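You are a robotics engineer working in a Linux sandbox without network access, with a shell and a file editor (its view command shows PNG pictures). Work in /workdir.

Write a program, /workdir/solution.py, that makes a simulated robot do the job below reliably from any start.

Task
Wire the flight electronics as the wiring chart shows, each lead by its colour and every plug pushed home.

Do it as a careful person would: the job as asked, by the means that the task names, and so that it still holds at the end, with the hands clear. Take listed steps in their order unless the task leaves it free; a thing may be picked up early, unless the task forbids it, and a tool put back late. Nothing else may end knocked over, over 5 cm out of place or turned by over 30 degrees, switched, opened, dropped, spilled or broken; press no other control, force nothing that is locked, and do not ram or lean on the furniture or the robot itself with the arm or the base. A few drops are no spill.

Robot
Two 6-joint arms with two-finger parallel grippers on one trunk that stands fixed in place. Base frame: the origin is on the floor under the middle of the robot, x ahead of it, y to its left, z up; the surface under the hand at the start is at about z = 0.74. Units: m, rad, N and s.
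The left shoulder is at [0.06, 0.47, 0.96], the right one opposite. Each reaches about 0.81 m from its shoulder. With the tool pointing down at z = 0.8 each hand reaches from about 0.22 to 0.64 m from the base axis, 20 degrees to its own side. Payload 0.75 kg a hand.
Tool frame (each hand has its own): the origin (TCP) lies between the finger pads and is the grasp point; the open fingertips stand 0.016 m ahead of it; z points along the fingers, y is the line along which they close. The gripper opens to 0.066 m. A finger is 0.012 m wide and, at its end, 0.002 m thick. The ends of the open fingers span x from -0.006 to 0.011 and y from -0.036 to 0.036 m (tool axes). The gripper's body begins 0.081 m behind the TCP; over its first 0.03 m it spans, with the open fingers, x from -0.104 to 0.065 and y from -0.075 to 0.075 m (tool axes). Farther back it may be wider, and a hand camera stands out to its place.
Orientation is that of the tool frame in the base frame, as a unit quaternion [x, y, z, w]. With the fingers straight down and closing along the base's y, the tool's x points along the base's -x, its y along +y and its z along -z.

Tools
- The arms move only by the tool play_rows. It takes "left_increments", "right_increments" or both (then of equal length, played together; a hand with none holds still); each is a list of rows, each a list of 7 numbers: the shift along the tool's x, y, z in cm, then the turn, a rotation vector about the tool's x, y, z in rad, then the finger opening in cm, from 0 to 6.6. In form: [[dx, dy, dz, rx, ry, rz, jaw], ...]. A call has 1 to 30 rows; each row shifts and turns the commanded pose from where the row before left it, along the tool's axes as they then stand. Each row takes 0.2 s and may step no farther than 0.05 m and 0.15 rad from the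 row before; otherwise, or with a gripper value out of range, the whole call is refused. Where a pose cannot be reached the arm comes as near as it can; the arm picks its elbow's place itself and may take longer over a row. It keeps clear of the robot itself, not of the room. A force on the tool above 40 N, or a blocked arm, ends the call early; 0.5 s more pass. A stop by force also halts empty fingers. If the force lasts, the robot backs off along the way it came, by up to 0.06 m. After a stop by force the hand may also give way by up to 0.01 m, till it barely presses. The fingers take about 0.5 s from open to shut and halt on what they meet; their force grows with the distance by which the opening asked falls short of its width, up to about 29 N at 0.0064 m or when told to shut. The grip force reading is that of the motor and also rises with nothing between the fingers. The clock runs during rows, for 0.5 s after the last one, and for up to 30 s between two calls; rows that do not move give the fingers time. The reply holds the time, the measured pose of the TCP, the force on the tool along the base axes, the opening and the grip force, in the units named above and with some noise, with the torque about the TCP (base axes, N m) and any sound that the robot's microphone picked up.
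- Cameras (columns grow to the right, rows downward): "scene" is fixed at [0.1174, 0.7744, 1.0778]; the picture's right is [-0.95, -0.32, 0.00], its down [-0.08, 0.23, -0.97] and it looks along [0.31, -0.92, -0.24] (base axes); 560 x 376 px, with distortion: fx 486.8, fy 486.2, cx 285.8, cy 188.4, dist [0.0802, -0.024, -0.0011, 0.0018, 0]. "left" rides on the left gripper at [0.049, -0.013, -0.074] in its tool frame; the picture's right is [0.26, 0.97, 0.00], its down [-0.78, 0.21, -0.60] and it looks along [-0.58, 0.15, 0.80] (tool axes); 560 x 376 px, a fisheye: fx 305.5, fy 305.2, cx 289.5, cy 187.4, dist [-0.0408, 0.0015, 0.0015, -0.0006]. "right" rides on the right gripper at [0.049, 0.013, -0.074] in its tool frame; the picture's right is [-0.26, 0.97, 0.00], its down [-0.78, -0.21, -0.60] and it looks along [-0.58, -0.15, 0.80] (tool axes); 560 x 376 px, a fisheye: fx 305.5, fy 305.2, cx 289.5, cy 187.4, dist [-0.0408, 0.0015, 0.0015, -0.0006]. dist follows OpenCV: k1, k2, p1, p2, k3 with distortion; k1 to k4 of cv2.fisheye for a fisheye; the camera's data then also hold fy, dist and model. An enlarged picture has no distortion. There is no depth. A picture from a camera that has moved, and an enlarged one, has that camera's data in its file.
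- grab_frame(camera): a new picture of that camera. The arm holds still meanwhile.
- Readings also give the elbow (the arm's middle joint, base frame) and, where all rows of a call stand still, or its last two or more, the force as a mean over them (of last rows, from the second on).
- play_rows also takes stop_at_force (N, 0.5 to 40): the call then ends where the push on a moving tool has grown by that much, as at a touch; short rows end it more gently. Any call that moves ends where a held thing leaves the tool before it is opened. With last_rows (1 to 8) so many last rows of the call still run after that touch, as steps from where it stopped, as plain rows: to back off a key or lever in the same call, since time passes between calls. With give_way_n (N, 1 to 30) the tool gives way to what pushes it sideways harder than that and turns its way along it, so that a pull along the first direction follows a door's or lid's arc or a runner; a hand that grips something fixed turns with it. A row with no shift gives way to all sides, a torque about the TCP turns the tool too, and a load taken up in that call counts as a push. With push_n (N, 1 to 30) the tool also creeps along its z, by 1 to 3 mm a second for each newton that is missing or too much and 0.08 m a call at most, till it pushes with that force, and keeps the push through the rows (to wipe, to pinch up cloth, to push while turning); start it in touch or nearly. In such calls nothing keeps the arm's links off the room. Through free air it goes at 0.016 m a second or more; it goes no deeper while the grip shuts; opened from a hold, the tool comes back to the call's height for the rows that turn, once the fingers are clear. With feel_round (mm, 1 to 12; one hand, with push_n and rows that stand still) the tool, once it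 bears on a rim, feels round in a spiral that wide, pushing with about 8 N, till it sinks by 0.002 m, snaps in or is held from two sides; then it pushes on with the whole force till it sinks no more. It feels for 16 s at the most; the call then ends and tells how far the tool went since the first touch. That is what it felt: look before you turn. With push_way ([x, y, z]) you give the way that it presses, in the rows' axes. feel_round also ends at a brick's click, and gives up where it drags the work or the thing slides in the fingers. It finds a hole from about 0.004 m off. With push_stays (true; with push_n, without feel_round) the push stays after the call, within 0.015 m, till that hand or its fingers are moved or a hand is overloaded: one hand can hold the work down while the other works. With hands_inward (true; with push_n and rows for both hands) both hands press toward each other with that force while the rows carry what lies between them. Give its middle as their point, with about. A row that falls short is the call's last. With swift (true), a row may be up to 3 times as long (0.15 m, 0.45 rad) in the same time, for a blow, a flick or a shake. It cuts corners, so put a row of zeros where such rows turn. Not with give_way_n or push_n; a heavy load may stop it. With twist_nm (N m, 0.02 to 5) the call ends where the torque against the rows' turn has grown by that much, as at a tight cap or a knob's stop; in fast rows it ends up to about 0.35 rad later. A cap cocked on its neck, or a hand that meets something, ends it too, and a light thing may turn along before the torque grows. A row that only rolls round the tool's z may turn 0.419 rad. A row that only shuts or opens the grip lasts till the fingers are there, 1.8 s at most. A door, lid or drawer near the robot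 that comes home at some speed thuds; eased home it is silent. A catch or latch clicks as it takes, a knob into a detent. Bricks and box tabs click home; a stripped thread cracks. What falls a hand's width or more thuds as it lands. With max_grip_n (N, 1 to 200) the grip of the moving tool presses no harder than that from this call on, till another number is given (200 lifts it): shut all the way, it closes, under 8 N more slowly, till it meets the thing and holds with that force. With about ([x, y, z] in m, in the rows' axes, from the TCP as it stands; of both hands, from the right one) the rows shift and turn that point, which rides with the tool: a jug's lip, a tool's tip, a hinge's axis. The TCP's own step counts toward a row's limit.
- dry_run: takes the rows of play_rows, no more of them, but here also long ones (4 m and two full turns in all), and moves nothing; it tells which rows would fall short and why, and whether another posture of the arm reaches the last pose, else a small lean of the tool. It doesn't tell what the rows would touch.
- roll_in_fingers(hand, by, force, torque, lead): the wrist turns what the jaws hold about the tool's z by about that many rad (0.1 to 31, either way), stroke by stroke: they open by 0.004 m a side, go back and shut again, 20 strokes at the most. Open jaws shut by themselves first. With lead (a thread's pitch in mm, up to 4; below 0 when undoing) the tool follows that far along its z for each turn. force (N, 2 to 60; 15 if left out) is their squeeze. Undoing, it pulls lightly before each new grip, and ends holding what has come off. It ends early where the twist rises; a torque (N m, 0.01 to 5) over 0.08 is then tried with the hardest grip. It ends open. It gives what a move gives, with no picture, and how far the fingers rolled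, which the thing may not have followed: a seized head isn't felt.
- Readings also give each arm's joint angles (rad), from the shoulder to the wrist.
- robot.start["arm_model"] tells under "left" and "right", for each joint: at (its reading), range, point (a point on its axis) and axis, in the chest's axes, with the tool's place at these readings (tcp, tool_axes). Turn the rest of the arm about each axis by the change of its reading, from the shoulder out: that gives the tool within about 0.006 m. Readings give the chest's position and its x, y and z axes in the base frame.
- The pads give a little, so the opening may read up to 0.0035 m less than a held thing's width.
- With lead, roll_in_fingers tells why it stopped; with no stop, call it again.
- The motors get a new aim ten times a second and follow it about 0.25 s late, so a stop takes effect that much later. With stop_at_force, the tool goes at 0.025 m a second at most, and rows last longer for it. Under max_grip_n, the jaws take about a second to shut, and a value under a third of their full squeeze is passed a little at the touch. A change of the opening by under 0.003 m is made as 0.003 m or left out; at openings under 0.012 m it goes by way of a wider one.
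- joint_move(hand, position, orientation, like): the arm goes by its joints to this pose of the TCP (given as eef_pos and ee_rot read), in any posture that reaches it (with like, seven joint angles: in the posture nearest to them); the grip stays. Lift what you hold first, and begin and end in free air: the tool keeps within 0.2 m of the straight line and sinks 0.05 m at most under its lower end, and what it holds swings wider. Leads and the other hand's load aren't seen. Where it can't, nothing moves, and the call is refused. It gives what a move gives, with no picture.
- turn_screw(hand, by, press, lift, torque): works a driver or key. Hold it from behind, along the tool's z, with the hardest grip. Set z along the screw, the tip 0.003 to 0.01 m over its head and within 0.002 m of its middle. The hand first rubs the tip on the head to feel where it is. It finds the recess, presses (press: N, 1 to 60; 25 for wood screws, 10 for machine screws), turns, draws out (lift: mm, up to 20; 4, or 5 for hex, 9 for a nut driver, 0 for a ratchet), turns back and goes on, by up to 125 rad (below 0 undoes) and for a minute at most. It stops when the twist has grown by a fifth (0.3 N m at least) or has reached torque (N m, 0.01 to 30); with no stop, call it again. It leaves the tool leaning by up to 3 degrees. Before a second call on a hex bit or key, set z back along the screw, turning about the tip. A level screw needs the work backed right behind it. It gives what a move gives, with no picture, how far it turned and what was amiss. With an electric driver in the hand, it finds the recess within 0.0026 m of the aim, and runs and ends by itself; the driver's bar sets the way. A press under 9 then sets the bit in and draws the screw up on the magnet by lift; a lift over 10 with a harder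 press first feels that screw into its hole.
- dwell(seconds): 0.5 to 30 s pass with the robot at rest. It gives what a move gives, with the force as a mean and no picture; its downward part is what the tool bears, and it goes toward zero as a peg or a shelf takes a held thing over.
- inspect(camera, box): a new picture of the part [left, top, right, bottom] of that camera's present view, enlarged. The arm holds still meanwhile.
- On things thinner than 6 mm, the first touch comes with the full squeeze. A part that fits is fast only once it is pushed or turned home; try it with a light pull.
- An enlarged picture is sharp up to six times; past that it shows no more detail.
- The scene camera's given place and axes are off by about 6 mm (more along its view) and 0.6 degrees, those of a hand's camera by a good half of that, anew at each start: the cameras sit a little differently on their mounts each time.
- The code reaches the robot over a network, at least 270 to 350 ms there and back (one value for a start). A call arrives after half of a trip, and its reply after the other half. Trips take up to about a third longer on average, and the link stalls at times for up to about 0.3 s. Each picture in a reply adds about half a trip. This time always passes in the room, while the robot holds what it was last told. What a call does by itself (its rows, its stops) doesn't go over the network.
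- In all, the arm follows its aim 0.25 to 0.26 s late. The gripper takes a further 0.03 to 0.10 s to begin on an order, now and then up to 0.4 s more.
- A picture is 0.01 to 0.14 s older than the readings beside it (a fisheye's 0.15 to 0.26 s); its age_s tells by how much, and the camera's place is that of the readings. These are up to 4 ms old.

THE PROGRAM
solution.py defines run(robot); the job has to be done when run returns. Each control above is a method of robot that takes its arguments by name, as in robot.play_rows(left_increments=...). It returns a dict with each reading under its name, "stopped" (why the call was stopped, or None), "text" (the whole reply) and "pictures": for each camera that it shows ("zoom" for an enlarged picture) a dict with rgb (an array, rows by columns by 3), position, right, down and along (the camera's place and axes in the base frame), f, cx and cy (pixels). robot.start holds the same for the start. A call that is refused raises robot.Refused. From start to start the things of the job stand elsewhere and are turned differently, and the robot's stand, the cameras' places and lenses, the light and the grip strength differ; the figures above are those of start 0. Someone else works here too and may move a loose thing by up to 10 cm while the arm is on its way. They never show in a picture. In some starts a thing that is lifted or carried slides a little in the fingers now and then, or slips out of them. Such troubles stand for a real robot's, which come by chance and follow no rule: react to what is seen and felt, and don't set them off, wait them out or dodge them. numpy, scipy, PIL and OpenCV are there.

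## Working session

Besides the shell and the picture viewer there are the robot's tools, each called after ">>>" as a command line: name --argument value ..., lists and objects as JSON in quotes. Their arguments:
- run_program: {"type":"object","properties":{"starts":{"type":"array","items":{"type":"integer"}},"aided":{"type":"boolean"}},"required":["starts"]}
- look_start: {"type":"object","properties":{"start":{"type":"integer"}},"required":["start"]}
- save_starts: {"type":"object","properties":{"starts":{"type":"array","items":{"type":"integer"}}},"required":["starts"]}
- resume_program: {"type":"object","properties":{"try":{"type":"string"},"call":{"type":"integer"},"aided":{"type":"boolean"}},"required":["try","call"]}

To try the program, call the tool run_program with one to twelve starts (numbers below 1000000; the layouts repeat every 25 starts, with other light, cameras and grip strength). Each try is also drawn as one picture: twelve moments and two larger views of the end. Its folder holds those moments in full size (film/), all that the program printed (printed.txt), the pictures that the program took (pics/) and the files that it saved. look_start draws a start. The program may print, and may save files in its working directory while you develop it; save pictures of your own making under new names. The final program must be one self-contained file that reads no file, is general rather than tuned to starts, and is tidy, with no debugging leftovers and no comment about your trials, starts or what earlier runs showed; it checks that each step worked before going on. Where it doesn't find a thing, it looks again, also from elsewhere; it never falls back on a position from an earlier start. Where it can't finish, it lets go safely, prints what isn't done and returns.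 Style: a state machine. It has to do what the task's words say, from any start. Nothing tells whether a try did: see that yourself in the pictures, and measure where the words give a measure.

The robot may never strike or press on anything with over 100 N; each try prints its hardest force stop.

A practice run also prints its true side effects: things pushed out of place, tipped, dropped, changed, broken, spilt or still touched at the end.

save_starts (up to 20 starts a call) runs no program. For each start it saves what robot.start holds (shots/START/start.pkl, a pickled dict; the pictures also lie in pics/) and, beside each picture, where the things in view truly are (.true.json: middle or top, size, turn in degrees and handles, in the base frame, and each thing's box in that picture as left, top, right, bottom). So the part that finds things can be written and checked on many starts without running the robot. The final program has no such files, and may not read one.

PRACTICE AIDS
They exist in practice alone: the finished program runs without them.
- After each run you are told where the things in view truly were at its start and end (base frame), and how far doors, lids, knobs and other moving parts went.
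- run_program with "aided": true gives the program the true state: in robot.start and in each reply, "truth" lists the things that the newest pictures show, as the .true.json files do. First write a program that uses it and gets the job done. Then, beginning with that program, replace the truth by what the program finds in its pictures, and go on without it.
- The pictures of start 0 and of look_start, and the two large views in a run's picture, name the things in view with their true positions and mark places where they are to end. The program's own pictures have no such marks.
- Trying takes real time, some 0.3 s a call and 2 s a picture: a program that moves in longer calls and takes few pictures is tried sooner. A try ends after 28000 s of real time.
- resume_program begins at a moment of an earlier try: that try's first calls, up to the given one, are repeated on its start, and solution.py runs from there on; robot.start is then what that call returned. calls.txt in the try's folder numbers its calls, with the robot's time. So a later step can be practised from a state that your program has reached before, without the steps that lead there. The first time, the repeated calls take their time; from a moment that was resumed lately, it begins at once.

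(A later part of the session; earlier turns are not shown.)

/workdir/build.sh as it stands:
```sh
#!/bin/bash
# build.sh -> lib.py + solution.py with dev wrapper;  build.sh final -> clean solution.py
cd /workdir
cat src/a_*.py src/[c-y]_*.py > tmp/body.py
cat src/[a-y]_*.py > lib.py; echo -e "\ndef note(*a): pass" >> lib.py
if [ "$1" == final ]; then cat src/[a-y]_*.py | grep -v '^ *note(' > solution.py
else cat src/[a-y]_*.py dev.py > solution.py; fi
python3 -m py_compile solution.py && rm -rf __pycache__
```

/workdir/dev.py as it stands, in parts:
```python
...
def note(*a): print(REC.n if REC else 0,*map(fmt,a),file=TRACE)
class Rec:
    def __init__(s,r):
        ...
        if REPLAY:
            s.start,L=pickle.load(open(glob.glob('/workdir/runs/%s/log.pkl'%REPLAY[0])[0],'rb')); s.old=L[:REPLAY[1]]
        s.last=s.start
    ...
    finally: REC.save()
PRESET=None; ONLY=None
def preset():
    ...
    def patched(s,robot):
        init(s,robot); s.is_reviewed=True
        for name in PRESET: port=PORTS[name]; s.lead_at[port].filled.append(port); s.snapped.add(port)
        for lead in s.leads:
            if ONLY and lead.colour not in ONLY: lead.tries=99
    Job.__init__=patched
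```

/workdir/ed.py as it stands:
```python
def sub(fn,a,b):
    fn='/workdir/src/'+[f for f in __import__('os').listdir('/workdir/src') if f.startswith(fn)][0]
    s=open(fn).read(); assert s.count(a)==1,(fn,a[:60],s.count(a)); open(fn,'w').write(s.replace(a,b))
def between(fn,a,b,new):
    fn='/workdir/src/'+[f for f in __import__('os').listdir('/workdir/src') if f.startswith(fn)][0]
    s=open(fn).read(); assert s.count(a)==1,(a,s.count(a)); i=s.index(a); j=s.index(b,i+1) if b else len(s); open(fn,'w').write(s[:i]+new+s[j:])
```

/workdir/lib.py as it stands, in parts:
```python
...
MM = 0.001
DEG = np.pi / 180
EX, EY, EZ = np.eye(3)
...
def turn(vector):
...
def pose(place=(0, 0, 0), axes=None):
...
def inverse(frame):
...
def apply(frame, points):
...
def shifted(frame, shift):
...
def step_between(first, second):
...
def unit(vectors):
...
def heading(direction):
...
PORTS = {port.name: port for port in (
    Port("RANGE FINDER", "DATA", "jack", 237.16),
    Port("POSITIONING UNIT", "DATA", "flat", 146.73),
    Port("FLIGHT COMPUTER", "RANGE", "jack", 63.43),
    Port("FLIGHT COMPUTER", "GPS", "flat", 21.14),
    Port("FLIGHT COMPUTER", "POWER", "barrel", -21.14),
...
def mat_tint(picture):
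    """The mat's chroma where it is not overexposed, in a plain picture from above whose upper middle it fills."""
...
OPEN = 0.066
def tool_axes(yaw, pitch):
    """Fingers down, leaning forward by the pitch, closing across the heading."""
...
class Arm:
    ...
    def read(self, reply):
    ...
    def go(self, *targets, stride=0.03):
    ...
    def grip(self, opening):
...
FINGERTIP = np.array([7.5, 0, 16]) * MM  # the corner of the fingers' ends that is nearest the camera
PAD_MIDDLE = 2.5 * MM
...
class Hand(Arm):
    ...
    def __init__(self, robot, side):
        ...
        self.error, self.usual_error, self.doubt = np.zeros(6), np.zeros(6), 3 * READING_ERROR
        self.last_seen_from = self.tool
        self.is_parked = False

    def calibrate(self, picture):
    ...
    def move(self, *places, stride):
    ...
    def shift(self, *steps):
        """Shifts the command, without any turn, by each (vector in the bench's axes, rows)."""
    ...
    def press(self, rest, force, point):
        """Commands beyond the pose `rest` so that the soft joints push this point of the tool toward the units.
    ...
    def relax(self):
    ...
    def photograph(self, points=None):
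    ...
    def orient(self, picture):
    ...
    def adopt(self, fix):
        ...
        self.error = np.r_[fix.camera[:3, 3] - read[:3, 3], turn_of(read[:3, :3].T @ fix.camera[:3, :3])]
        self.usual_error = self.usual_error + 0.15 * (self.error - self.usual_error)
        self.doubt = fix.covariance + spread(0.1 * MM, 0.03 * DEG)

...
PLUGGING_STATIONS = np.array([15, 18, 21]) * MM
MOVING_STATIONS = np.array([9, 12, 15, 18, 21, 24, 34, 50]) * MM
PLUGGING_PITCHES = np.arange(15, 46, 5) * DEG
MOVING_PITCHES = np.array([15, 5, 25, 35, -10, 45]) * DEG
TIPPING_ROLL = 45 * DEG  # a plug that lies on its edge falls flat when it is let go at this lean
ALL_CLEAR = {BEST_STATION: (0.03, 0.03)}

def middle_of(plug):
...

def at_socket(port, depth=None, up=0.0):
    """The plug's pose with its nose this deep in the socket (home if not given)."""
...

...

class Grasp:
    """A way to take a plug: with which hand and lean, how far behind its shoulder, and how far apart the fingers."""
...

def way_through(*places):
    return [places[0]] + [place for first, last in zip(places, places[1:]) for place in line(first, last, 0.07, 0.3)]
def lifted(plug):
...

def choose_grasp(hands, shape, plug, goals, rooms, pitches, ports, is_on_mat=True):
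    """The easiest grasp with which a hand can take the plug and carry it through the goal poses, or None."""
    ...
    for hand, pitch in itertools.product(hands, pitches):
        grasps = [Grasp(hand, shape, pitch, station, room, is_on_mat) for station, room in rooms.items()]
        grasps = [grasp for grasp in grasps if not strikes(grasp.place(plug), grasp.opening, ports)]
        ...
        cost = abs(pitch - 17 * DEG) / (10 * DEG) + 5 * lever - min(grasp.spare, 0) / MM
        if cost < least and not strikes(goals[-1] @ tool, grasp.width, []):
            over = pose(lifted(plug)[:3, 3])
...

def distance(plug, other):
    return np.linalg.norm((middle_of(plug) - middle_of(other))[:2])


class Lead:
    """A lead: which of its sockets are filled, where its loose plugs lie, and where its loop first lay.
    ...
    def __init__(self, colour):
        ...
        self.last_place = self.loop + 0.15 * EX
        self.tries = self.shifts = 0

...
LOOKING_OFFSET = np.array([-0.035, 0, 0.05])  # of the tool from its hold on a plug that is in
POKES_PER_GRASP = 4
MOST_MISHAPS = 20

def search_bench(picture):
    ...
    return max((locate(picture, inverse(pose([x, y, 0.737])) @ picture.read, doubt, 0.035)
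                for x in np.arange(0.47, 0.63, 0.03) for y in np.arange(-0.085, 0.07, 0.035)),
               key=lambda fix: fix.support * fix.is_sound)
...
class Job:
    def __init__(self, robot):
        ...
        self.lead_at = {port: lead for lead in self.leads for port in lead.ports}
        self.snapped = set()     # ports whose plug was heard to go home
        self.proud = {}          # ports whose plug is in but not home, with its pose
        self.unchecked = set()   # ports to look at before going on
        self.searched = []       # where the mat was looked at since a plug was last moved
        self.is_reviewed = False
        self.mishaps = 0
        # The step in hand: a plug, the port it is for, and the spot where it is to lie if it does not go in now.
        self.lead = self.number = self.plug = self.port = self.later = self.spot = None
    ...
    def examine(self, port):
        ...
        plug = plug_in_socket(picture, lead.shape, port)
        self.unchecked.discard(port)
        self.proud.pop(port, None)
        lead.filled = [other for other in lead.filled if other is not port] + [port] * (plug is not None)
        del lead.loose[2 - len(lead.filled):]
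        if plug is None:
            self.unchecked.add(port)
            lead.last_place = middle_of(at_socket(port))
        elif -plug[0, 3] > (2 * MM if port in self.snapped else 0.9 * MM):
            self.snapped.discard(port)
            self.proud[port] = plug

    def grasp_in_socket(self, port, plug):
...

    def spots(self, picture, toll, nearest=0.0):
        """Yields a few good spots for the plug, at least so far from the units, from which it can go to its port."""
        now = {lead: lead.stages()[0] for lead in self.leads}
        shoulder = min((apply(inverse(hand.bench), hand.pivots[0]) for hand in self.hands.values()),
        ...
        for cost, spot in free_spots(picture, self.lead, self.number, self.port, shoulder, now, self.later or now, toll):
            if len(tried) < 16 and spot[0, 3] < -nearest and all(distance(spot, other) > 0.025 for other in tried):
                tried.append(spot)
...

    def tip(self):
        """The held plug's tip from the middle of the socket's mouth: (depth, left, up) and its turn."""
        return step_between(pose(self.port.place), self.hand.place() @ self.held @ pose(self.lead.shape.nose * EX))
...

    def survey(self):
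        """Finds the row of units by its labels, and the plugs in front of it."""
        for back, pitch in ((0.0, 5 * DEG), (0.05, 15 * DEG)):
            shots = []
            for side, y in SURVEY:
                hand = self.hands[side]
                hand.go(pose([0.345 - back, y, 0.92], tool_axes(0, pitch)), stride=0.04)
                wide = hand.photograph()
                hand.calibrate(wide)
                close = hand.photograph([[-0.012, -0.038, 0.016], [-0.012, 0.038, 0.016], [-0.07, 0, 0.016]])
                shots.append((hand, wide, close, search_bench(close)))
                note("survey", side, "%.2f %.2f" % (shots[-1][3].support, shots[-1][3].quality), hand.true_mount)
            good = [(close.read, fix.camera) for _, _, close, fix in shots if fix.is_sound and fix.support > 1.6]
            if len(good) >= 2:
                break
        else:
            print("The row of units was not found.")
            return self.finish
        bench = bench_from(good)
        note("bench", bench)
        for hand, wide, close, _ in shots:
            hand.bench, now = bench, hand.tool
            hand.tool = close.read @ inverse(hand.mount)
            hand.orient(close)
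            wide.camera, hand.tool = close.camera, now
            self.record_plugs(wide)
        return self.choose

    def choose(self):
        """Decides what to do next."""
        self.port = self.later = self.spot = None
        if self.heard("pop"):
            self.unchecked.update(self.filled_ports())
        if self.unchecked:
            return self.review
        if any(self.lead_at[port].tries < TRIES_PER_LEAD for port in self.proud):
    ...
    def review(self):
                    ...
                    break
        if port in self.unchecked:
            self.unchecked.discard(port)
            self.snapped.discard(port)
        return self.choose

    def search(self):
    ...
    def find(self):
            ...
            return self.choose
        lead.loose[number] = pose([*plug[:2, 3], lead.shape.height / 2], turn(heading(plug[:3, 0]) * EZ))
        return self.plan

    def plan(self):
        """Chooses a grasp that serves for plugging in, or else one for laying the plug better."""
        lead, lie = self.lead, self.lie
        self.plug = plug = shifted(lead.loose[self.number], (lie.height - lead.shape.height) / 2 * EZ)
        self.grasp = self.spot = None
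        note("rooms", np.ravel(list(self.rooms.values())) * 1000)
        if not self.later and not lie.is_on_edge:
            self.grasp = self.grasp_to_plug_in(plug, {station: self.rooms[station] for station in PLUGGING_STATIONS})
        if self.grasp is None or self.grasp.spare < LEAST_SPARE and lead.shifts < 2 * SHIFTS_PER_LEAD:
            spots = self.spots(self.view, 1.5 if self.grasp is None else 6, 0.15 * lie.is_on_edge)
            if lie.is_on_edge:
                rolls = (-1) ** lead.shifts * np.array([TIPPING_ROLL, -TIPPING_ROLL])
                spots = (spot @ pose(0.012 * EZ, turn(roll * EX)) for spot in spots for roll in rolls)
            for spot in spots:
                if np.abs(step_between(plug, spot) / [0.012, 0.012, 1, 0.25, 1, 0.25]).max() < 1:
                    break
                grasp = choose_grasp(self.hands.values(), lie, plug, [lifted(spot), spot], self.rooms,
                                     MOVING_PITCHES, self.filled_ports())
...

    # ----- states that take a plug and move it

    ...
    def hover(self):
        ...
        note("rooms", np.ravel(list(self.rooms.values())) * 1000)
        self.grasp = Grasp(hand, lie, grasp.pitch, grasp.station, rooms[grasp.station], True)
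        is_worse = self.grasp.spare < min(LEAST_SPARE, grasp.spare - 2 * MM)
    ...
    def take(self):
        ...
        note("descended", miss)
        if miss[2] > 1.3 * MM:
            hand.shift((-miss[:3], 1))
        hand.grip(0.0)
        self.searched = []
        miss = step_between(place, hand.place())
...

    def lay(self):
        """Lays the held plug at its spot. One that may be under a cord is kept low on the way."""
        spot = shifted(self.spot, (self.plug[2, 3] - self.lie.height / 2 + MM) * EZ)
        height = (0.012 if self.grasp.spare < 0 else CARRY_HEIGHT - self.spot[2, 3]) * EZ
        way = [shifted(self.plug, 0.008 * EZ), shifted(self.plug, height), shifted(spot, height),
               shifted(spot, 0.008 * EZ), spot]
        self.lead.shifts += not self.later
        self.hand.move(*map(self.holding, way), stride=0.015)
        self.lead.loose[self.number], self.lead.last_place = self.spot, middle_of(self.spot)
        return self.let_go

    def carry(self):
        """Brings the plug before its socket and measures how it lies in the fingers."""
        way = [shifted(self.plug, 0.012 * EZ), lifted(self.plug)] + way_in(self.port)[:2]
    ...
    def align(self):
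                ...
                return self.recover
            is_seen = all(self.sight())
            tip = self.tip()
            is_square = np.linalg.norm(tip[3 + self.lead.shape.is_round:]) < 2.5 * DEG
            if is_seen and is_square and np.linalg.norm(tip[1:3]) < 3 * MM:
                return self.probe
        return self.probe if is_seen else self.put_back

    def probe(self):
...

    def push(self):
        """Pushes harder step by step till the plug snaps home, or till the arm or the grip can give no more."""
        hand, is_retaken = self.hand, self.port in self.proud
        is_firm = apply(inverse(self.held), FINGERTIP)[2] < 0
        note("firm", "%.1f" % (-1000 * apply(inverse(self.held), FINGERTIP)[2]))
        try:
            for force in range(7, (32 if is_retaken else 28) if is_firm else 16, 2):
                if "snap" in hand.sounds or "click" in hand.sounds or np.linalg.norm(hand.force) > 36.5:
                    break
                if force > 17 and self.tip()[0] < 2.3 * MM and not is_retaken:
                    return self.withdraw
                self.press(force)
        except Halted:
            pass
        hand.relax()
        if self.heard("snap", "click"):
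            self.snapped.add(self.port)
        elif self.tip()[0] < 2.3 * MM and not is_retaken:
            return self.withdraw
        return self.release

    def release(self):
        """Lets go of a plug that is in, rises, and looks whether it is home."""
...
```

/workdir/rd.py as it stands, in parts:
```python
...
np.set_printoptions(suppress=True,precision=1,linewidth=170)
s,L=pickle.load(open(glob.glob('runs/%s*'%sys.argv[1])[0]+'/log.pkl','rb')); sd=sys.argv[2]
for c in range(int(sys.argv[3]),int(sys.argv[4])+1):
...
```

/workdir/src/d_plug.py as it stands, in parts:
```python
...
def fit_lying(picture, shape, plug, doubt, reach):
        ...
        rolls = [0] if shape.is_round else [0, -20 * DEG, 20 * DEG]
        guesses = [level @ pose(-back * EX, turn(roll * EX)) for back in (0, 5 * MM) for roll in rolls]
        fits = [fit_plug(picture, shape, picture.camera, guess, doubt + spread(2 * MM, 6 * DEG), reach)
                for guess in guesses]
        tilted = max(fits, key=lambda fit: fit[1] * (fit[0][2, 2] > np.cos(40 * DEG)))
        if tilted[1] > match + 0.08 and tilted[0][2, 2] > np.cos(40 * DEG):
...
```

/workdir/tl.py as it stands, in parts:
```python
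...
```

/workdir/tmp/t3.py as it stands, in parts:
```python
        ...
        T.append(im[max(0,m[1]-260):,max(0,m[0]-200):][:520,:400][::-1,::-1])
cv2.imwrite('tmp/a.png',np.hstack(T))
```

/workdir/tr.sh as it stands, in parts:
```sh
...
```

```bash
cd /workdir && cp -r src src_023 && cat > tmp/e1.py <<'E'
import sys; sys.path.insert(0,'/workdir')
from ed import *
# ---- hand: running mean of the usual error
sub('f','''        self.last_seen_from = self.tool
        self.is_parked = False
''','''        self.last_seen_from, self.fixes = self.tool, 0
        self.is_parked = False
''')
sub('f','''        self.usual_error = self.usual_error + 0.15 * (self.error - self.usual_error)
''','''        self.last_seen_from, self.fixes = self.tool, self.fixes + 1
        self.usual_error = self.usual_error + max(0.15, 1 / self.fixes) * (self.error - self.usual_error)
''')
# ---- plug fits
sub('d','''        guesses = [level @ pose(-back * EX, turn(roll * EX)) for back in (0, 5 * MM) for roll in rolls]
''','''        guesses = [level @ pose(-back * EX, turn(dip * EY) @ turn(roll * EX))
                   for back, dip in ((0, 0), (5 * MM, 0), (2 * MM, 22 * DEG)) for roll in rolls]
''')
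s=open('/workdir/src/d_plug.py').read().replace('np.cos(40 * DEG)','np.cos(45 * DEG)'); open('/workdir/src/d_plug.py','w').write(s)
# ---- grasps
sub('g','''MOVING_STATIONS = np.array([9, 12, 15, 18, 21, 24, 34, 50]) * MM
''','''TIPPING_STATIONS = np.array([37, 50]) * MM
MOVING_STATIONS = np.array([9, 12, 15, 18, 21, 24, 37, 50, 62]) * MM
''')
sub('g','''TIPPING_ROLL = 45 * DEG  # a plug that lies on its edge falls flat when it is let go at this lean
''','''TIPPING_ROLLS = np.array([-25, 38]) * DEG  # of the tool as it takes a plug that lies on its edge, and as it lets go
''')
between('g','class Grasp:','def way_through','''def is_covered(shape, rooms):
    """Whether a cord seems to lie across the plug."""
    return any(min(room) < shape.width / 2 for station, room in rooms.items() if station < -shape.back)


def is_way_free(picture, shape, plug, spot, station):
    """Whether fingers that hold the plug there meet no other lead on the straight way to the spot."""
    fingers = np.array([[-station, side * (shape.width / 2 + MM), 0] for side in (-1, 0, 1)])
    points = np.linspace(apply(plug, fingers), apply(spot, fingers), 2 + int(distance(plug, spot) / (1.5 * MM)))
    points[..., 2] = 2 * CORD_RADIUS
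    return (clutter(picture, shape.colour, points)[0] > 0.55).sum() < 3


def squared(plug):
    """The plug's pose without any roll."""
    level = unit(np.cross(EZ, plug[:3, 0]))
    return pose(plug[:3, 3], np.c_[plug[:3, 0], level, np.cross(plug[:3, 0], level)])


class Grasp:
    """A way to take a plug: with which hand and lean, how far behind its shoulder, and how far apart the fingers."""

    def __init__(self, hand, shape, pitch, roll, station, room, is_on_mat=True):
        self.hand, self.shape, self.pitch, self.roll, self.station = hand, shape, pitch, roll, station
        self.width = shape.width if station < shape.length else 0.007 if station < -shape.back else 2 * CORD_RADIUS
        self.spare = np.min(room) - self.width / 2 - FINGER_ROOM
        right, left = np.clip((np.array(room) - self.width / 2 - 2.5 * MM) / 2, 2 * MM, (4.5 if roll else 7) * MM)
        self.opening, self.aside = self.width + right + left, (left - right) / 2
        clearance = MAT_CLEARANCE if station < shape.length else MAT_CLEARANCE / 2
        clearance += (self.opening / 2 + MM) * np.sin(abs(roll))
        self.reach = (shape.height / 2 - clearance) / np.cos(roll) if is_on_mat else 8 * MM

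    def place(self, plug, is_shut=False):
        """The tool's place at the plug, its fingertips by `reach` beyond the plug's axis.

        The tool leans along with a plug whose nose clearly points up or down.
        """
        dip = np.clip(-np.arcsin(plug[2, 0]), -25 * DEG, 25 * DEG)
        axes = tool_axes(heading(plug[:3, 0]), self.pitch - dip + np.clip(dip, -5 * DEG, 5 * DEG))
        axes = turn(self.roll * plug[:3, 0]) @ axes
        beyond = (self.reach - (FINGERTIP[0] - PAD_MIDDLE) * np.sin(abs(self.pitch))) / np.cos(self.pitch)
        pad = np.array([PAD_MIDDLE, 0, FINGERTIP[2] - beyond])
        return pose(apply(plug, -self.station * EX) + (not is_shut) * self.aside * axes[:, 1] - axes @ pad, axes)

    def held(self, plug):
        """The plug's pose in the tool frame once the fingers have centred and squared it."""
        return inverse(self.place(plug, is_shut=True)) @ squared(plug)


''')
sub('g','''def choose_grasp(hands, shape, plug, goals, rooms, pitches, ports, is_on_mat=True):''','''def choose_grasp(hands, shape, plug, goals, rooms, pitches, ports, roll=0.0, is_on_mat=True):''')
sub('g','''Grasp(hand, shape, pitch, station, room, is_on_mat)''','''Grasp(hand, shape, pitch, roll, station, room, is_on_mat)''')
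sub('g','''        if cost < least and not strikes(goals[-1] @ tool, grasp.width, []):''','''        if cost < least and not strikes(goals[-1] @ tool, grasp.width, ports if roll else []):''')
sub('g','''def at_socket(port,''','''def distance(plug, other):
    return np.linalg.norm((middle_of(plug) - middle_of(other))[:2])


def at_socket(port,''')
sub('h','''def distance(plug, other):
    return np.linalg.norm((middle_of(plug) - middle_of(other))[:2])


''','')
sub('h','self.tries = self.shifts = 0','self.tries = self.shifts = self.tippings = 0')
# ---- job
sub('j','''POKES_PER_GRASP = 4
''','''HOME_GAP = 1.0 * MM     # a plug that seems to stand out farther than this is pushed again
LATCHED_GAP = 2.2 * MM  # one that stands out less than this is past its socket's catch
MAT_TOUCH = 8.5         # N of upward force that tell that the fingers have come down on something
POKES_PER_GRASP = 4
''')
sub('j','np.arange(-0.085, 0.07, 0.035)','np.arange(-0.12, 0.1, 0.035)')
sub('j','''        self.snapped = set()     # ports whose plug was heard to go home
''','''        self.leeway = {}         # by port, how far out its plug may seem and still count as home
''')
sub('j','''        self.is_reviewed = False
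        self.mishaps = 0
''','''        self.is_reviewed = self.is_lost = False
        self.mishaps = 0
''')
sub('j','''        if plug is None:
            self.unchecked.add(port)
            lead.last_place = middle_of(at_socket(port))
        elif -plug[0, 3] > (2 * MM if port in self.snapped else 0.9 * MM):
            self.snapped.discard(port)
            self.proud[port] = plug
''','''        leeway = self.leeway.pop(port, HOME_GAP)
        if plug is None:
            self.unchecked.add(port)
            lead.last_place = middle_of(at_socket(port))
        elif -plug[0, 3] > leeway:
            self.proud[port] = plug
        else:
            self.leeway[port] = np.clip(HOME_GAP - plug[0, 3], HOME_GAP, leeway)
''')
sub('j','''        if port in self.unchecked:
            self.unchecked.discard(port)
            self.snapped.discard(port)
        return self.choose
''','''        self.unchecked.discard(port)
        return self.choose
''')
sub('j','''        self.unchecked.discard(port)
        grasp = self.grasp_in_socket(port, at_socket(port))
''','''        self.unchecked.discard(port)
        grasp = self.grasp_in_socket(port, at_socket(port))
''')
between('j','    def survey(self):','    def choose(self):','''    def survey(self):
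        """Finds the row of units by its labels, how far each hand's readings are off, and the plugs."""
        shots, self.is_lost = [], False
        for back, pitch in ((0.0, 5 * DEG), (0.05, 15 * DEG)):
            for side, y in SURVEY:
                hand = self.hands[side]
                hand.jaw, hand.is_parked = OPEN, False
                hand.go(pose([0.345 - back, y, 0.92], tool_axes(0, pitch)), stride=0.04)
                wide = hand.photograph()
                hand.calibrate(wide)
                close = hand.photograph([[-0.012, -0.038, 0.016], [-0.012, 0.038, 0.016], [-0.07, 0, 0.016]])
                shots.append((hand, wide, close, search_bench(close)))
                note("survey", side, "%.2f %.2f" % (shots[-1][3].support, shots[-1][3].quality), hand.true_mount)
            good = [(hand, close, fix) for hand, _, close, fix in shots if fix.is_sound and fix.support > 1.6]
            if len({hand for hand, _, _ in good}) == 2:
                break
        if not good:
            print("The row of units was not found.")
            return self.finish
        bench = bench_from([(close.read, fix.camera) for _, close, fix in good])
        note("bench", bench)
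        tools = {hand: hand.tool for hand in self.hands.values()}
        for hand in tools:
            hand.bench, hand.fixes = bench, 0
        for hand, close, fix in sorted(good, key=lambda shot: shot[2].support):
            hand.tool = close.read @ inverse(hand.mount)
            hand.adopt(fix)
        for hand, wide, close, _ in shots:
            hand.tool = close.read @ inverse(hand.mount)
            hand.orient(close)
            wide.camera, hand.tool = close.camera, tools[hand]
            self.record_plugs(wide)
        return self.choose

''')
sub('j','''        if self.heard("pop"):
''','''        if self.is_lost:
            self.park(self.hand)
            return self.survey
        if self.heard("pop"):
''')
sub('j','''        lead.loose[number] = pose([*plug[:2, 3], lead.shape.height / 2], turn(heading(plug[:3, 0]) * EZ))
        return self.plan
''','''        lead.loose[number] = pose([*plug[:2, 3], lead.shape.height / 2], turn(heading(plug[:3, 0]) * EZ))
        self.plug = plug
        return self.plan
''')
between('j','    def plan(self):','    # ----- states that take a plug','''    def plan(self):
        """Chooses a grasp that serves for plugging in, or else one for laying the plug better."""
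        self.plug = pose([*self.plug[:2, 3], self.lie.height / 2], squared(self.plug)[:3, :3])
        self.grasp = self.spot = None
        note("rooms", np.ravel(list(self.rooms.values())) * 1000)
        if self.lie.is_on_edge:
            self.grasp, self.spot = self.way_to_tip()
        elif not self.later:
            self.grasp = self.grasp_to_plug_in(self.plug, {at: self.rooms[at] for at in PLUGGING_STATIONS})
        if self.grasp is None or self.grasp.spare < LEAST_SPARE and self.lead.shifts < 2 * SHIFTS_PER_LEAD:
            self.grasp, self.spot = self.way_to_lay() or (self.grasp, self.spot)
        if self.grasp is None:
            return self.choose
        note("grasp", self.grasp.hand.side, "pitch %d station %d opening %.1f aside %.1f spare %.1f" % (round(self.grasp.pitch / DEG), round(self.grasp.station / MM), self.grasp.opening / MM, self.grasp.aside / MM, self.grasp.spare / MM), "relay" if self.spot is not None else "", "roll %d" % round(self.grasp.roll / DEG), "covered" * is_covered(self.lie, self.rooms))
        return self.hover

''')
sub('j','''    def spots(self, picture, toll, nearest=0.0):
        """Yields a few good spots for the plug, at least so far from the units, from which it can go to its port."""
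''','''    def spots(self, picture, toll):
        """Yields a few good spots for the plug from which it can go to its port."""
''')
sub('j','''            if len(tried) < 16 and spot[0, 3] < -nearest and all(''','''            if len(tried) < 16 and all(''')
sub('j','''    def tip(self):
''','''    def way_to_lay(self):
        """A grasp and a better spot for the plug, or None. From under a cord it must not drag that cord along."""
        plug, lie, makeshift = self.plug, self.lie, None
        for spot in self.spots(self.view, 1.5 if self.grasp is None else 6):
            if np.abs(step_between(plug, spot) / [0.012, 0.012, 1, 1, 1, 0.25]).max() < 1:
                if self.later or self.grasp is not None:
                    break
                continue
            free = {station: room for station, room in self.rooms.items()
                    if not is_covered(lie, self.rooms) or is_way_free(self.view, lie, plug, spot, station)}
            for rooms in [free] + [self.rooms] * (makeshift is None):
                grasp = choose_grasp(self.hands.values(), lie, plug, [lifted(spot), spot], rooms,
                                     MOVING_PITCHES, self.filled_ports())
                if grasp is not None and rooms is free and (grasp.spare > LEAST_SPARE or len(free) == len(self.rooms)):
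                    return grasp, spot
            makeshift = makeshift or grasp and (grasp, spot)
        return makeshift

    def way_to_tip(self):
        """A grasp on the boot of a plug that lies on its edge, and the pose from which it will fall flat.

        The cord's twist may undo that, so it is tried to either side in turn, and then after laying the plug elsewhere.
        """
        rooms = {station: self.rooms[station] for station in TIPPING_STATIONS}
        for back in (0, 0.03, 0.06, 0.1) if self.lead.tippings % 3 < 2 else ():
            first, last = (-1) ** self.lead.tippings * TIPPING_ROLLS
            place = apply(self.plug, -back * EX)
            spot = pose([*place[:2], self.plug[2, 3]], turn(heading(self.plug[:3, 0]) * EZ) @ turn((last - first) * EX))
            grasp = choose_grasp(self.hands.values(), self.lie, self.plug, [spot], rooms, MOVING_PITCHES,
                                 self.filled_ports(), first)
            if grasp is not None:
                return grasp, spot
        return None, None

    def tip(self):
''')
sub('j','''Grasp(hand, lie, grasp.pitch, grasp.station, rooms[grasp.station], True)''','''Grasp(hand, lie, grasp.pitch, grasp.roll, grasp.station, rooms[grasp.station])''')
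sub('j','''        if miss[2] > 1.3 * MM:
            hand.shift((-miss[:3], 1))
        hand.grip(0.0)
''','''        if miss[2] > 1.3 * MM and hand.force[2] < MAT_TOUCH:
            hand.shift((-miss[:3], 1))
        if hand.force[2] > MAT_TOUCH:
            hand.relax()
            if step_between(place, hand.place())[2] > 5 * MM:
                return self.rise
        hand.grip(0.0)
''')
between('j','    def lay(self):','    def carry(self):','''    def lay(self):
        """Lays the held plug at its spot. One that is tipped over or may be under a cord is kept low on the way."""
        lead, spot = self.lead, shifted(self.spot, (self.plug[2, 3] - self.lie.height / 2 + MM) * EZ)
        is_low = self.grasp.roll or self.grasp.spare < 0 or is_covered(self.lie, self.rooms)
        height = (0.012 if is_low else CARRY_HEIGHT - self.spot[2, 3]) * EZ
        way = [shifted(self.plug, 0.008 * EZ), shifted(self.plug, height), shifted(spot, height),
               shifted(spot, 0.008 * EZ), spot]
        lead.shifts, lead.tippings = lead.shifts + (not self.later), lead.tippings + self.lie.is_on_edge
        self.hand.move(*map(self.holding, way), stride=0.015)
        lead.loose[self.number], lead.last_place = squared(self.spot), middle_of(self.spot)
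        return self.let_go

''')
sub('j','''            is_seen = all(self.sight())
            tip = self.tip()
''','''            is_plug_seen, is_socket_seen = self.sight()
            tip, is_seen = self.tip(), is_plug_seen and is_socket_seen
''')
sub('j','''        return self.probe if is_seen else self.put_back
''','''        self.is_lost = not is_socket_seen
        return self.probe if is_seen else self.put_back
''')
between('j','    def push(self):','    def release(self):','''    def push(self):
        """Pushes harder step by step till the plug snaps home, or till the arm or the grip can give no more."""
        hand, is_retaken = self.hand, self.port in self.proud
        is_latched = is_retaken and -self.proud[self.port][0, 3] < LATCHED_GAP
        is_firm = apply(inverse(self.held), FINGERTIP)[2] < 0
        note("firm", "%.1f" % (-1000 * apply(inverse(self.held), FINGERTIP)[2]))
        try:
            for force in range(7, 16 if is_latched or not is_firm else 32 if is_retaken else 28, 2):
                if "snap" in hand.sounds or "click" in hand.sounds or np.linalg.norm(hand.force) > 36.5:
                    break
                if force > 17 and self.tip()[0] < 2.3 * MM and not is_retaken:
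                    return self.withdraw
                self.press(force)
        except Halted:
            pass
        hand.relax()
        has_snapped = self.heard("snap", "click")
        if is_retaken and (has_snapped or is_latched):
            self.leeway[self.port] = LATCHED_GAP
        return self.release if has_snapped or is_retaken or self.tip()[0] > 2.3 * MM else self.withdraw

''')
E
python3 tmp/e1.py && sed -i 's/; s.snapped.add(port)//' dev.py && ./build.sh && grep -n "snapped\|TIPPING_ROLL\b" src/*.py; cat fake.py | head -50
```

```text
src/j_job.py:618:        has_snapped = self.heard("snap", "click")
src/j_job.py:619:        if is_retaken and (has_snapped or is_latched):
src/j_job.py:621:        return self.release if has_snapped or is_retaken or self.tip()[0] > 2.3 * MM else self.withdraw
# offline replay of a logged run through the current solution.py:  fake.py RUN [n]
import sys,pickle,glob,os
src=open('/workdir/solution.py').read(); run=sys.argv[1]
s,L=pickle.load(open(glob.glob('/workdir/runs/%s/log.pkl'%run)[0],'rb'))
G={'__name__':'sol'}; exec(compile(src,'solution.py','exec'),G)
G['REPLAY']=(run,int(sys.argv[2]) if len(sys.argv)>2 else len(L))
class R:
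    Refused=Exception; start=s
G['Rec'].save=lambda s: open('/workdir/tmp/trace.txt','w').write(G['TRACE'].getvalue())
G['run'](R())
```

```bash
cd /workdir && python3 - <<'E'
s=open('dev.py').read()
s=s.replace("PRESET=None; ONLY=None","PRESET=None; ONLY=None; TINTS=None")
s=s.replace("        for lead in s.leads:\n","        for side in TINTS or (): s.hands[side].tint=np.array(TINTS[side])\n        for lead in s.leads:\n")
open('dev.py','w').write(s)
E
./build.sh; python3 fake.py 023_start16 24; grep -vE "rooms|lying|STATE" tmp/trace.txt | cut -c1-150 | head -24
python3 - <<'E'
from tl import *
s,L=load('023_start10')
print({L[c-1][1]['camera']:mat_tint(pic_of(L,c)).round(4).tolist() for c in (2,4)})
E
```

```text
The right hand could not be parked.
The left hand could not be parked.
Not done: the green lead is not home in RANGE FINDER DATA.
Not done: the green lead is not home in FLIGHT COMPUTER RANGE.
Not done: the blue lead is not home in POSITIONING UNIT DATA.
Not done: the blue lead is not home in FLIGHT COMPUTER GPS.
Not done: the red lead is not home in FLIGHT COMPUTER POWER.
Not done: the red lead is not home in POWER MODULE 5 V.
Not done: the yellow lead is not home in FLIGHT COMPUTER LINK.
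Not done: the yellow lead is not home in VIDEO RADIO LINK.
Not done: the orange lead is not home in POWER MODULE 12 V.
Not done: the orange lead is not home in VIDEO RADIO POWER.
Not done: the white lead is not home in VIDEO RADIO VIDEO.
Not done: the white lead is not home in SURVEY CAMERA VIDEO.
7 survey right 4.84 0.97 [51.2 13.9 -76.6 -25.6 -33.3 100.8]
10 survey right 2.11 0.98 [51.1 13.9 -76.8 -25.6 -33.3 100.8]
13 survey left 4.76 0.98 [43.5 -11.6 -69.1 -31.2 -23.9 72.4]
16 survey left 1.87 0.94 [43.5 -11.6 -69.1 -31.2 -23.9 72.4]
16 bench [557.6 -10.7 731.9 -0.0 -0.0 0.6]
16 fix r 7.6 [-3.5 -4.6 -1.3 2.2 0.6 -1.7] 4.81 0.96
16 fix r 30.4 [-2.6 -2.3 -1.1 2.1 1.5 -0.7] 2.11 0.98
16 fix l 6.8 [3.7 2.2 0.2 6.3 1.3 -5.1] 4.78 0.98
16 fix l 29.2 [3.1 3.4 3.1 5.9 1.6 -7.3] 1.88 0.94
16 order g1>1:0.0 b1>1:0.0 g0>0:0.0 b0>0:0.0 o0>1:0.0 w0>0:0.0 o1>0:0.0 y0>1:0.0 r0>0:0.5 y1>0:0.0 r1>1:0.8 w1>1:0.0
16 ===== green FLIGHT COMPUTER RANGE 
17 REPLAY DIFFERS
19 fix l 20.8 [4.2 9.1 -1.9 5.6 0.0 -5.6] 2.59 0.83
19 found [-66.6 58.3 3.8 -0.0 -0.2 -27.8]  0.99
19 grasp left pitch 25 station 18 opening 25.2 aside 0.0 spare 19.9  roll 0 
19 REPLAY DIFFERS
20 MISHAP t(camera=self.side, box=box)["pictures"]["zoom"]) /                       ~~~~~~~~~~~~~~~~~~^^^^^^^^^^^^^^^^^^^^^^^^^^^ /   File "solution.p
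20 order g1>1:0.0 b1>1:0.0 g0>0:0.0 b0>0:0.0 o0>1:0.0 w0>0:0.0 o1>0:0.0 y0>1:0.0 r0>0:0.5 y1>0:0.0 r1>1:0.9 w1>1:0.0
20 ===== green FLIGHT COMPUTER RANGE 
20 MISHAP ^^^^^ /   File "solution.py", line 781, in play /     reply = self.robot.play_rows(**{self.side + "_increments": rows}) /   File "solution.p
20 order g1>1:0.0 b1>1:0.0 g0>0:0.0 b0>0:0.0 o0>1:0.0 w0>0:0.0 o1>0:0.0 y0>1:0.0 r0>0:0.5 y1>0:0.0 r1>1:0.9 w1>1:0.0
20 ===== green FLIGHT COMPUTER RANGE 
20 MISHAP ^^^^^ /   File "solution.py", line 781, in play /     reply = self.robot.play_rows(**{self.side + "_increments": rows}) /   File "solution.p
20 order g1>1:0.0 b1>1:0.0 g0>0:0.0 b0>0:0.0 o0>1:0.0 w0>0:0.0 o1>0:0.0 y0>1:0.0 r0>0:0.5 y1>0:0.0 r1>1:0.9 w1>1:0.0
{'right': [-0.10429999977350235, 0.10819999873638153], 'left': [-0.1273999959230423, 0.11739999800920486]}
```

```bash
cd /workdir && cat > tmp/preset10.py <<'E'
PRESET=[n for n in PORTS if n!="FLIGHT COMPUTER GPS"]; ONLY=['blue']; LIMIT=170
TINTS={'right': [-0.1043, 0.1082], 'left': [-0.1274, 0.1174]}
preset()
E
cat > t_tipplan.py <<'E'
import mkjob,time,numpy as np,lib
from tl import show
job,G,L=mkjob.replay('023_start10',374)
new=lib.Job.__new__(lib.Job); new.__dict__.update(job.__dict__)
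for h in new.hands.values(): h.__class__=lib.Hand
new.lead.tippings=0
new.rooms=lib.free_room(new.view,new.lie,new.plug); print({round(k*1000):(v*1000).round(1).tolist() for k,v in new.rooms.items()})
for t in (0,1):
    new.lead.tippings=t; t0=time.time(); g,s=new.way_to_tip()
    print(g and (g.hand.side,g.pitch/lib.DEG,g.roll/lib.DEG,g.station,g.opening,g.reach,g.spare,show(s),show(g.place(new.plug)),show(s@lib.inverse(g.held(new.plug)))),time.time()-t0)
E
python3 t_tipplan.py
```

```text
{9: [30.0, 30.0], 12: [30.0, 30.0], 15: [30.0, 30.0], 18: [29.0, 30.0], 21: [26.0, 30.0], 24: [22.0, 30.0], 37: [12.0, 30.0], 50: [12.0, 30.0], 62: [30.0, 12.5]}
('left', np.float64(14.999999999999998), np.float64(-25.0), np.float64(0.037), np.float64(0.014499999999999992), np.float64(0.004152451732699328), np.float64(0.003999999999999983), array([-78.7, 193.7,   8.7,  62.8,   6. ,   9.8]), array([-87.7, 198.3,  20.3, -19.8, 158.4, -33.2]), array([-114.4,  178.5,   19.1,   -8. ,  159.5,   56.7])) 0.09091496467590332
('left', np.float64(14.999999999999998), np.float64(25.0), np.float64(0.037), np.float64(0.014499999999999992), np.float64(0.004152451732699328), np.float64(0.003999999999999983), array([-49.2, 199.3,   8.7, -62.8,  -6. ,   9.8]), array([-85.6, 187.3,  21. , -10.8, 163. ,  38.1]), array([-88.1, 200.2,  19.1, -21.6, 152.6, -50.9])) 0.06901192665100098
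```

```bash
cd /workdir && ./build.sh && cat tmp/preset10.py >> solution.py
```

```text
(no output)
```

>>> resume_program --try "023_start10" --call 371

```text
start 10: the program ran to its end; ended at 879 s after 159 calls; force stops 1, the hardest at 40 N; side effects: none; picture: runs/024_start10/film.png
truly, at the start (base frame, m): green lead middle [0.276, 0.086, 0.743]; green plug middle [0.399, 0.057, 0.745], turned -117.0 degrees; green plug middle [0.373, 0.007, 0.745], turned -117.0 degrees; blue lead middle [0.284, 0.143, 0.743]; blue plug middle [0.385, 0.211, 0.745], turned -72.0 degrees; blue plug middle [0.407, 0.159, 0.745], turned -67.0 degrees; red lead middle [0.271, -0.193, 0.742]; red plug middle [0.366, -0.114, 0.746], turned -63.0 degrees; red plug middle [0.391, -0.163, 0.746], turned -63.0 degrees; yellow lead middle [0.343, -0.049, 0.742]; yellow plug middle [0.466, -0.026, 0.746], turned -92.0 degrees; yellow plug middle [0.464, -0.082, 0.746], turned -92.0 degrees; orange lead middle [0.265, -0.371, 0.744]; orange plug middle [0.386, -0.41, 0.746], turned -122.0 degrees; orange plug middle [0.351, -0.457, 0.746], turned -119.0 degrees; white lead middle [0.328, -0.387, 0.743]
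truly, at the end (base frame, m): green lead middle [0.419, 0.081, 0.768]; green plug middle [0.498, 0.219, 0.772], turned -89.0 degrees; green plug middle [0.498, 0.048, 0.772], turned -90.0 degrees; blue lead middle [0.408, 0.049, 0.77]; blue plug middle [0.495, 0.13, 0.772], turned -90.0 degrees; blue plug middle [0.496, 0.006, 0.772], turned -90.0 degrees; red lead middle [0.385, -0.125, 0.755]; red plug middle [0.496, -0.036, 0.772], turned -90.0 degrees; red plug middle [0.496, -0.154, 0.772], turned -89.0 degrees; yellow lead middle [0.393, -0.181, 0.76]; yellow plug middle [0.497, -0.078, 0.772], turned -90.0 degrees; orange lead middle [0.387, -0.258, 0.765]; white lead middle [0.403, -0.345, 0.759]; white plug middle [0.495, -0.358, 0.772], turned -90.0 degrees; white plug middle [0.495, -0.445, 0.772], turned -91.0 degrees; metal pry tool middle [0.499, 0.61, 0.781], turned -90.0 degrees
```

```bash
cd /workdir; python3 sm.py 024; ./tr.sh 024_start10 17 110 "order|lying|fix|push|spot|poke|near|firm" 130 | head -60
```

```text
##### runs/024_start10

16 blue FC GPS: |G19 l15/37 s4.0R w5.9
29 blue FC GPS: |G31 l5/50 s5.0R w0.0
40 blue FC GPS: |G42 l15/37 s1.5R |G44 l5/50 s-1.0R
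51 blue FC GPS: |G53 l15/37 s0.0R |G55 l15/9 s5.9R w8.9
66 blue FC GPS: |G68 l15/9 s0.4R w8.9
77 blue FC GPS: |G79 l15/37 s13.5R w5.7
90 blue FC GPS: |G92 l15/37 s4.0R w6.2
102 blue FC GPS: |G104 l25/18 s6.3 w15.9 p P15:4.8 <snap> P17:8.7 gap(-0.6,10.0) rev2 gap(FCP -0.0,0.0) gap(-0.3,9.7) rev10 finish
19 found [-49.9 199.6 6.3 1.0 0.2 11.2] edge 0.98
19 grasp left pitch 15 station 37 opening 14.5 aside 0.8 spare 4.0 relay roll -25 
21 hover [-51.5 190.9 8.1 -0.5 5.3 10.7] edge 0.96
23 close [-49.8 192.4 8.1 -0.3 4.7 10.8] 0.97
24 descended [-0.7 -0.2 1.5 -0.3 0.2 0.1]
26 gripped [0.1 -0.2 1.7 -0.1 -0.0 0.0] width 5.9
29 ===== blue FLIGHT COMPUTER GPS 
31 found [-81.5 201.9 4.1 1.2 0.3 14.1] edge 0.99
31 grasp left pitch 5 station 50 opening 11.3 aside -0.1 spare 5.0 relay roll 25 
33 hover [-81.3 206.8 9.7 -0.9 0.0 13.6] edge 0.93
35 close [-81.9 205.7 11.1 -0.4 1.1 13.0] 0.94
36 descended [1.0 -1.9 4.3 -0.2 -0.1 0.8]
38 gripped [0.9 -2.3 4.8 -0.1 -0.1 0.8] width 0.0
40 ===== blue FLIGHT COMPUTER GPS 
42 found [-76.7 205.4 3.6 -0.2 -0.2 11.7] edge 1.00
42 grasp left pitch 15 station 37 opening 12.0 aside -0.5 spare 1.5 relay roll 25 
44 hover [-74.4 211.4 10.4 -0.2 0.7 11.5] edge 0.93
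44 grasp left pitch 5 station 50 opening 9.7 aside -0.9 spare -1.0 relay roll 25 covered
46 hover [-77.2 210.5 9.3 -0.1 0.4 11.0] edge 0.96
48 close [-77.3 209.9 10.9 -0.6 0.9 11.7] 0.96
49 descended [1.1 -4.0 5.2 -0.2 -0.3 -0.7]
51 ===== blue FLIGHT COMPUTER GPS 
53 found [-76.1 207.0 5.6 0.1 -0.0 12.9] edge 0.98
53 grasp left pitch 15 station 37 opening 12.0 aside -0.5 spare 0.0 relay roll 25 
55 hover [-72.7 212.8 10.4 0.1 1.2 13.0] edge 0.96
55 grasp left pitch 15 station 9 opening 18.6 aside 0.3 spare 5.9 relay roll 0 covered
57 hover [-75.7 208.8 7.9 0.4 2.2 12.9] edge 0.84
59 close [-75.2 208.5 8.9 0.3 -0.1 12.5] 0.96
60 descended [0.8 -0.4 1.7 0.2 0.2 0.5]
63 gripped [0.9 -0.6 1.8 0.3 0.2 0.4] width 8.9
66 ===== blue FLIGHT COMPUTER GPS 
68 found [-64.1 175.5 6.5 -0.1 0.4 -4.7] edge 0.91
68 grasp left pitch 15 station 9 opening 19.2 aside 2.5 spare 0.4 relay roll 0 covered
70 hover [-63.2 177.4 8.3 -0.3 0.5 -4.7] edge 0.93
72 close [-63.4 177.4 9.0 0.0 0.7 -4.9] 0.95
73 descended [0.6 0.7 0.7 -0.2 -0.2 0.3]
74 gripped [1.3 -0.1 1.3 -0.2 -0.3 0.3] width 8.9
77 ===== blue FLIGHT COMPUTER GPS 
79 found [-32.8 185.5 4.8 3.0 -0.1 1.1] edge 1.00
79 grasp left pitch 15 station 37 opening 16.0 aside 0.0 spare 13.5 relay roll 25 
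81 hover [-29.9 191.1 9.7 3.4 1.8 1.1] edge 0.95
83 close [-30.1 190.8 11.0 3.9 1.7 1.3] 0.94
84 descended [-0.5 -1.3 1.4 0.1 0.1 -0.4]
87 gripped [2.1 0.1 3.1 0.3 -0.4 -0.5] width 5.7
90 ===== blue FLIGHT COMPUTER GPS 
92 found [-55.7 195.5 4.6 1.3 0.2 4.5] edge 0.86
92 grasp left pitch 15 station 37 opening 14.5 aside 0.8 spare 4.0 relay roll -25 
94 hover [-59.0 184.8 10.1 -0.5 0.2 2.5] edge 0.98
96 close [-57.7 185.3 10.6 -0.6 -0.1 2.5] 0.95
97 descended [-0.8 1.1 2.9 0.0 -0.1 0.3]
99 gripped [-0.7 0.7 3.3 -0.0 -0.1 -0.0] width 6.2
102 ===== blue FLIGHT COMPUTER GPS 
104 found [-59.8 183.2 1.9 0.3 -0.1 -6.0]  0.97
104 grasp left pitch 25 station 18 opening 28.5 aside 1.4 spare 6.3  roll 0 
106 hover [-55.6 184.5 6.7 1.0 0.9 -6.2]  0.83
108 close [-56.0 184.5 6.9 0.7 0.8 -6.3] 0.87
109 descended [-0.0 -0.3 0.6 -0.2 0.1 0.3]
110 gripped [1.2 -0.4 0.8 -0.2 0.0 0.1] width 15.9
```

```bash
cd /workdir && cat > crop.py <<'E'
# crop.py RUN cols scale x0 y0 x1 y1 calls...   (upright picture coordinates)
import sys,pickle,cv2,numpy as np,glob
s,L=pickle.load(open(glob.glob('runs/%s*'%sys.argv[1])[0]+'/log.pkl','rb')); cols=int(sys.argv[2]); f=float(sys.argv[3]); x0,y0,x1,y1=map(int,sys.argv[4:8]); T=[]
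for c in map(int,sys.argv[8:]):
    im=np.ascontiguousarray(list(L[c-1][2]['pictures'].values())[-1]['rgb'][::-1,::-1,::-1][y0:y1,x0:x1]); im=cv2.resize(im,None,fx=f,fy=f,interpolation=cv2.INTER_CUBIC); cv2.putText(im,str(c),(3,16),0,0.6,(0,255,255),2); T.append(im)
T+=[0*T[0]]*(-len(T)%cols)
cv2.imwrite('tmp/a.png',np.vstack([np.hstack(T[i:i+cols]) for i in range(0,len(T),cols)]))
E
python3 crop.py 024 4 1.15 110 100 370 376 19 31 42 68 79 92 104; grep -n "TEXT" runs/024_start10/trace.txt | cut -c1-120
```

```text
214:124   TEXT t=820  heard: snap
```

View /workdir/tmp/a.png

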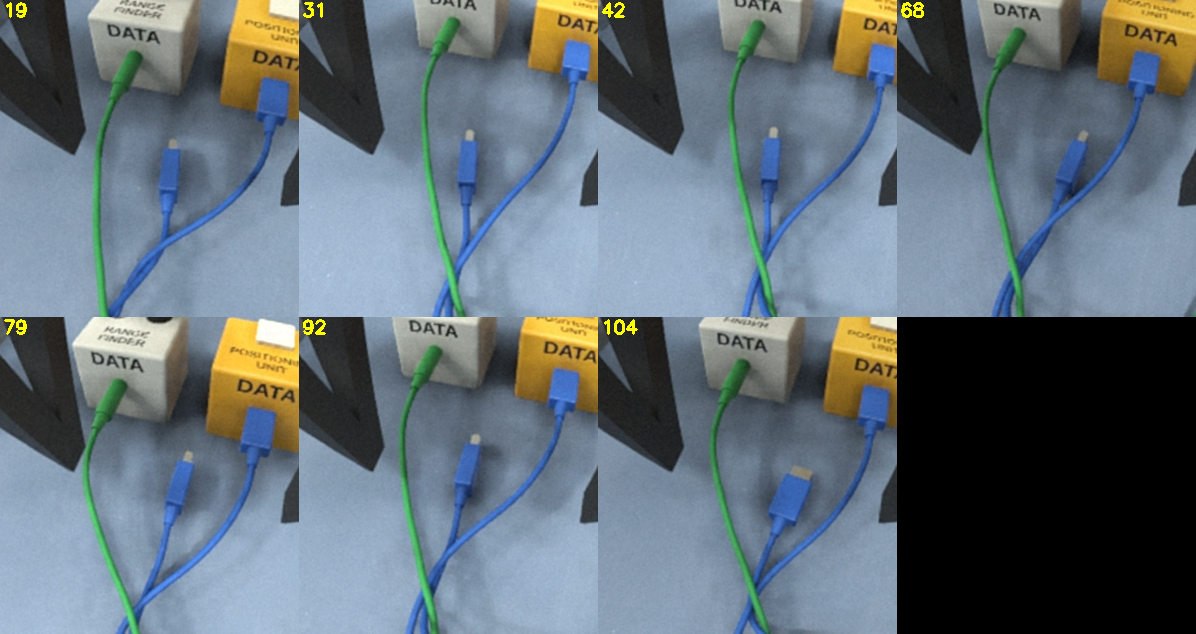

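```bash
cd /workdir && python3 - <<'E'
from ed import *
sub('g','''TIPPING_STATIONS = np.array([37, 50]) * MM
MOVING_STATIONS = np.array([9, 12, 15, 18, 21, 24, 37, 50, 62]) * MM
''','''BOOT_STATION = 37 * MM
MOVING_STATIONS = np.array([9, 12, 15, 18, 21, 24, 37, 50, 62]) * MM
''')
sub('j','''        rooms = {station: self.rooms[station] for station in TIPPING_STATIONS}
''','''        rooms = {BOOT_STATION: self.rooms[BOOT_STATION]}
''')
E
./build.sh; python3 -c "
import lib; print(lib.BOOT_STATION in lib.MOVING_STATIONS)"
```

```text
True
```

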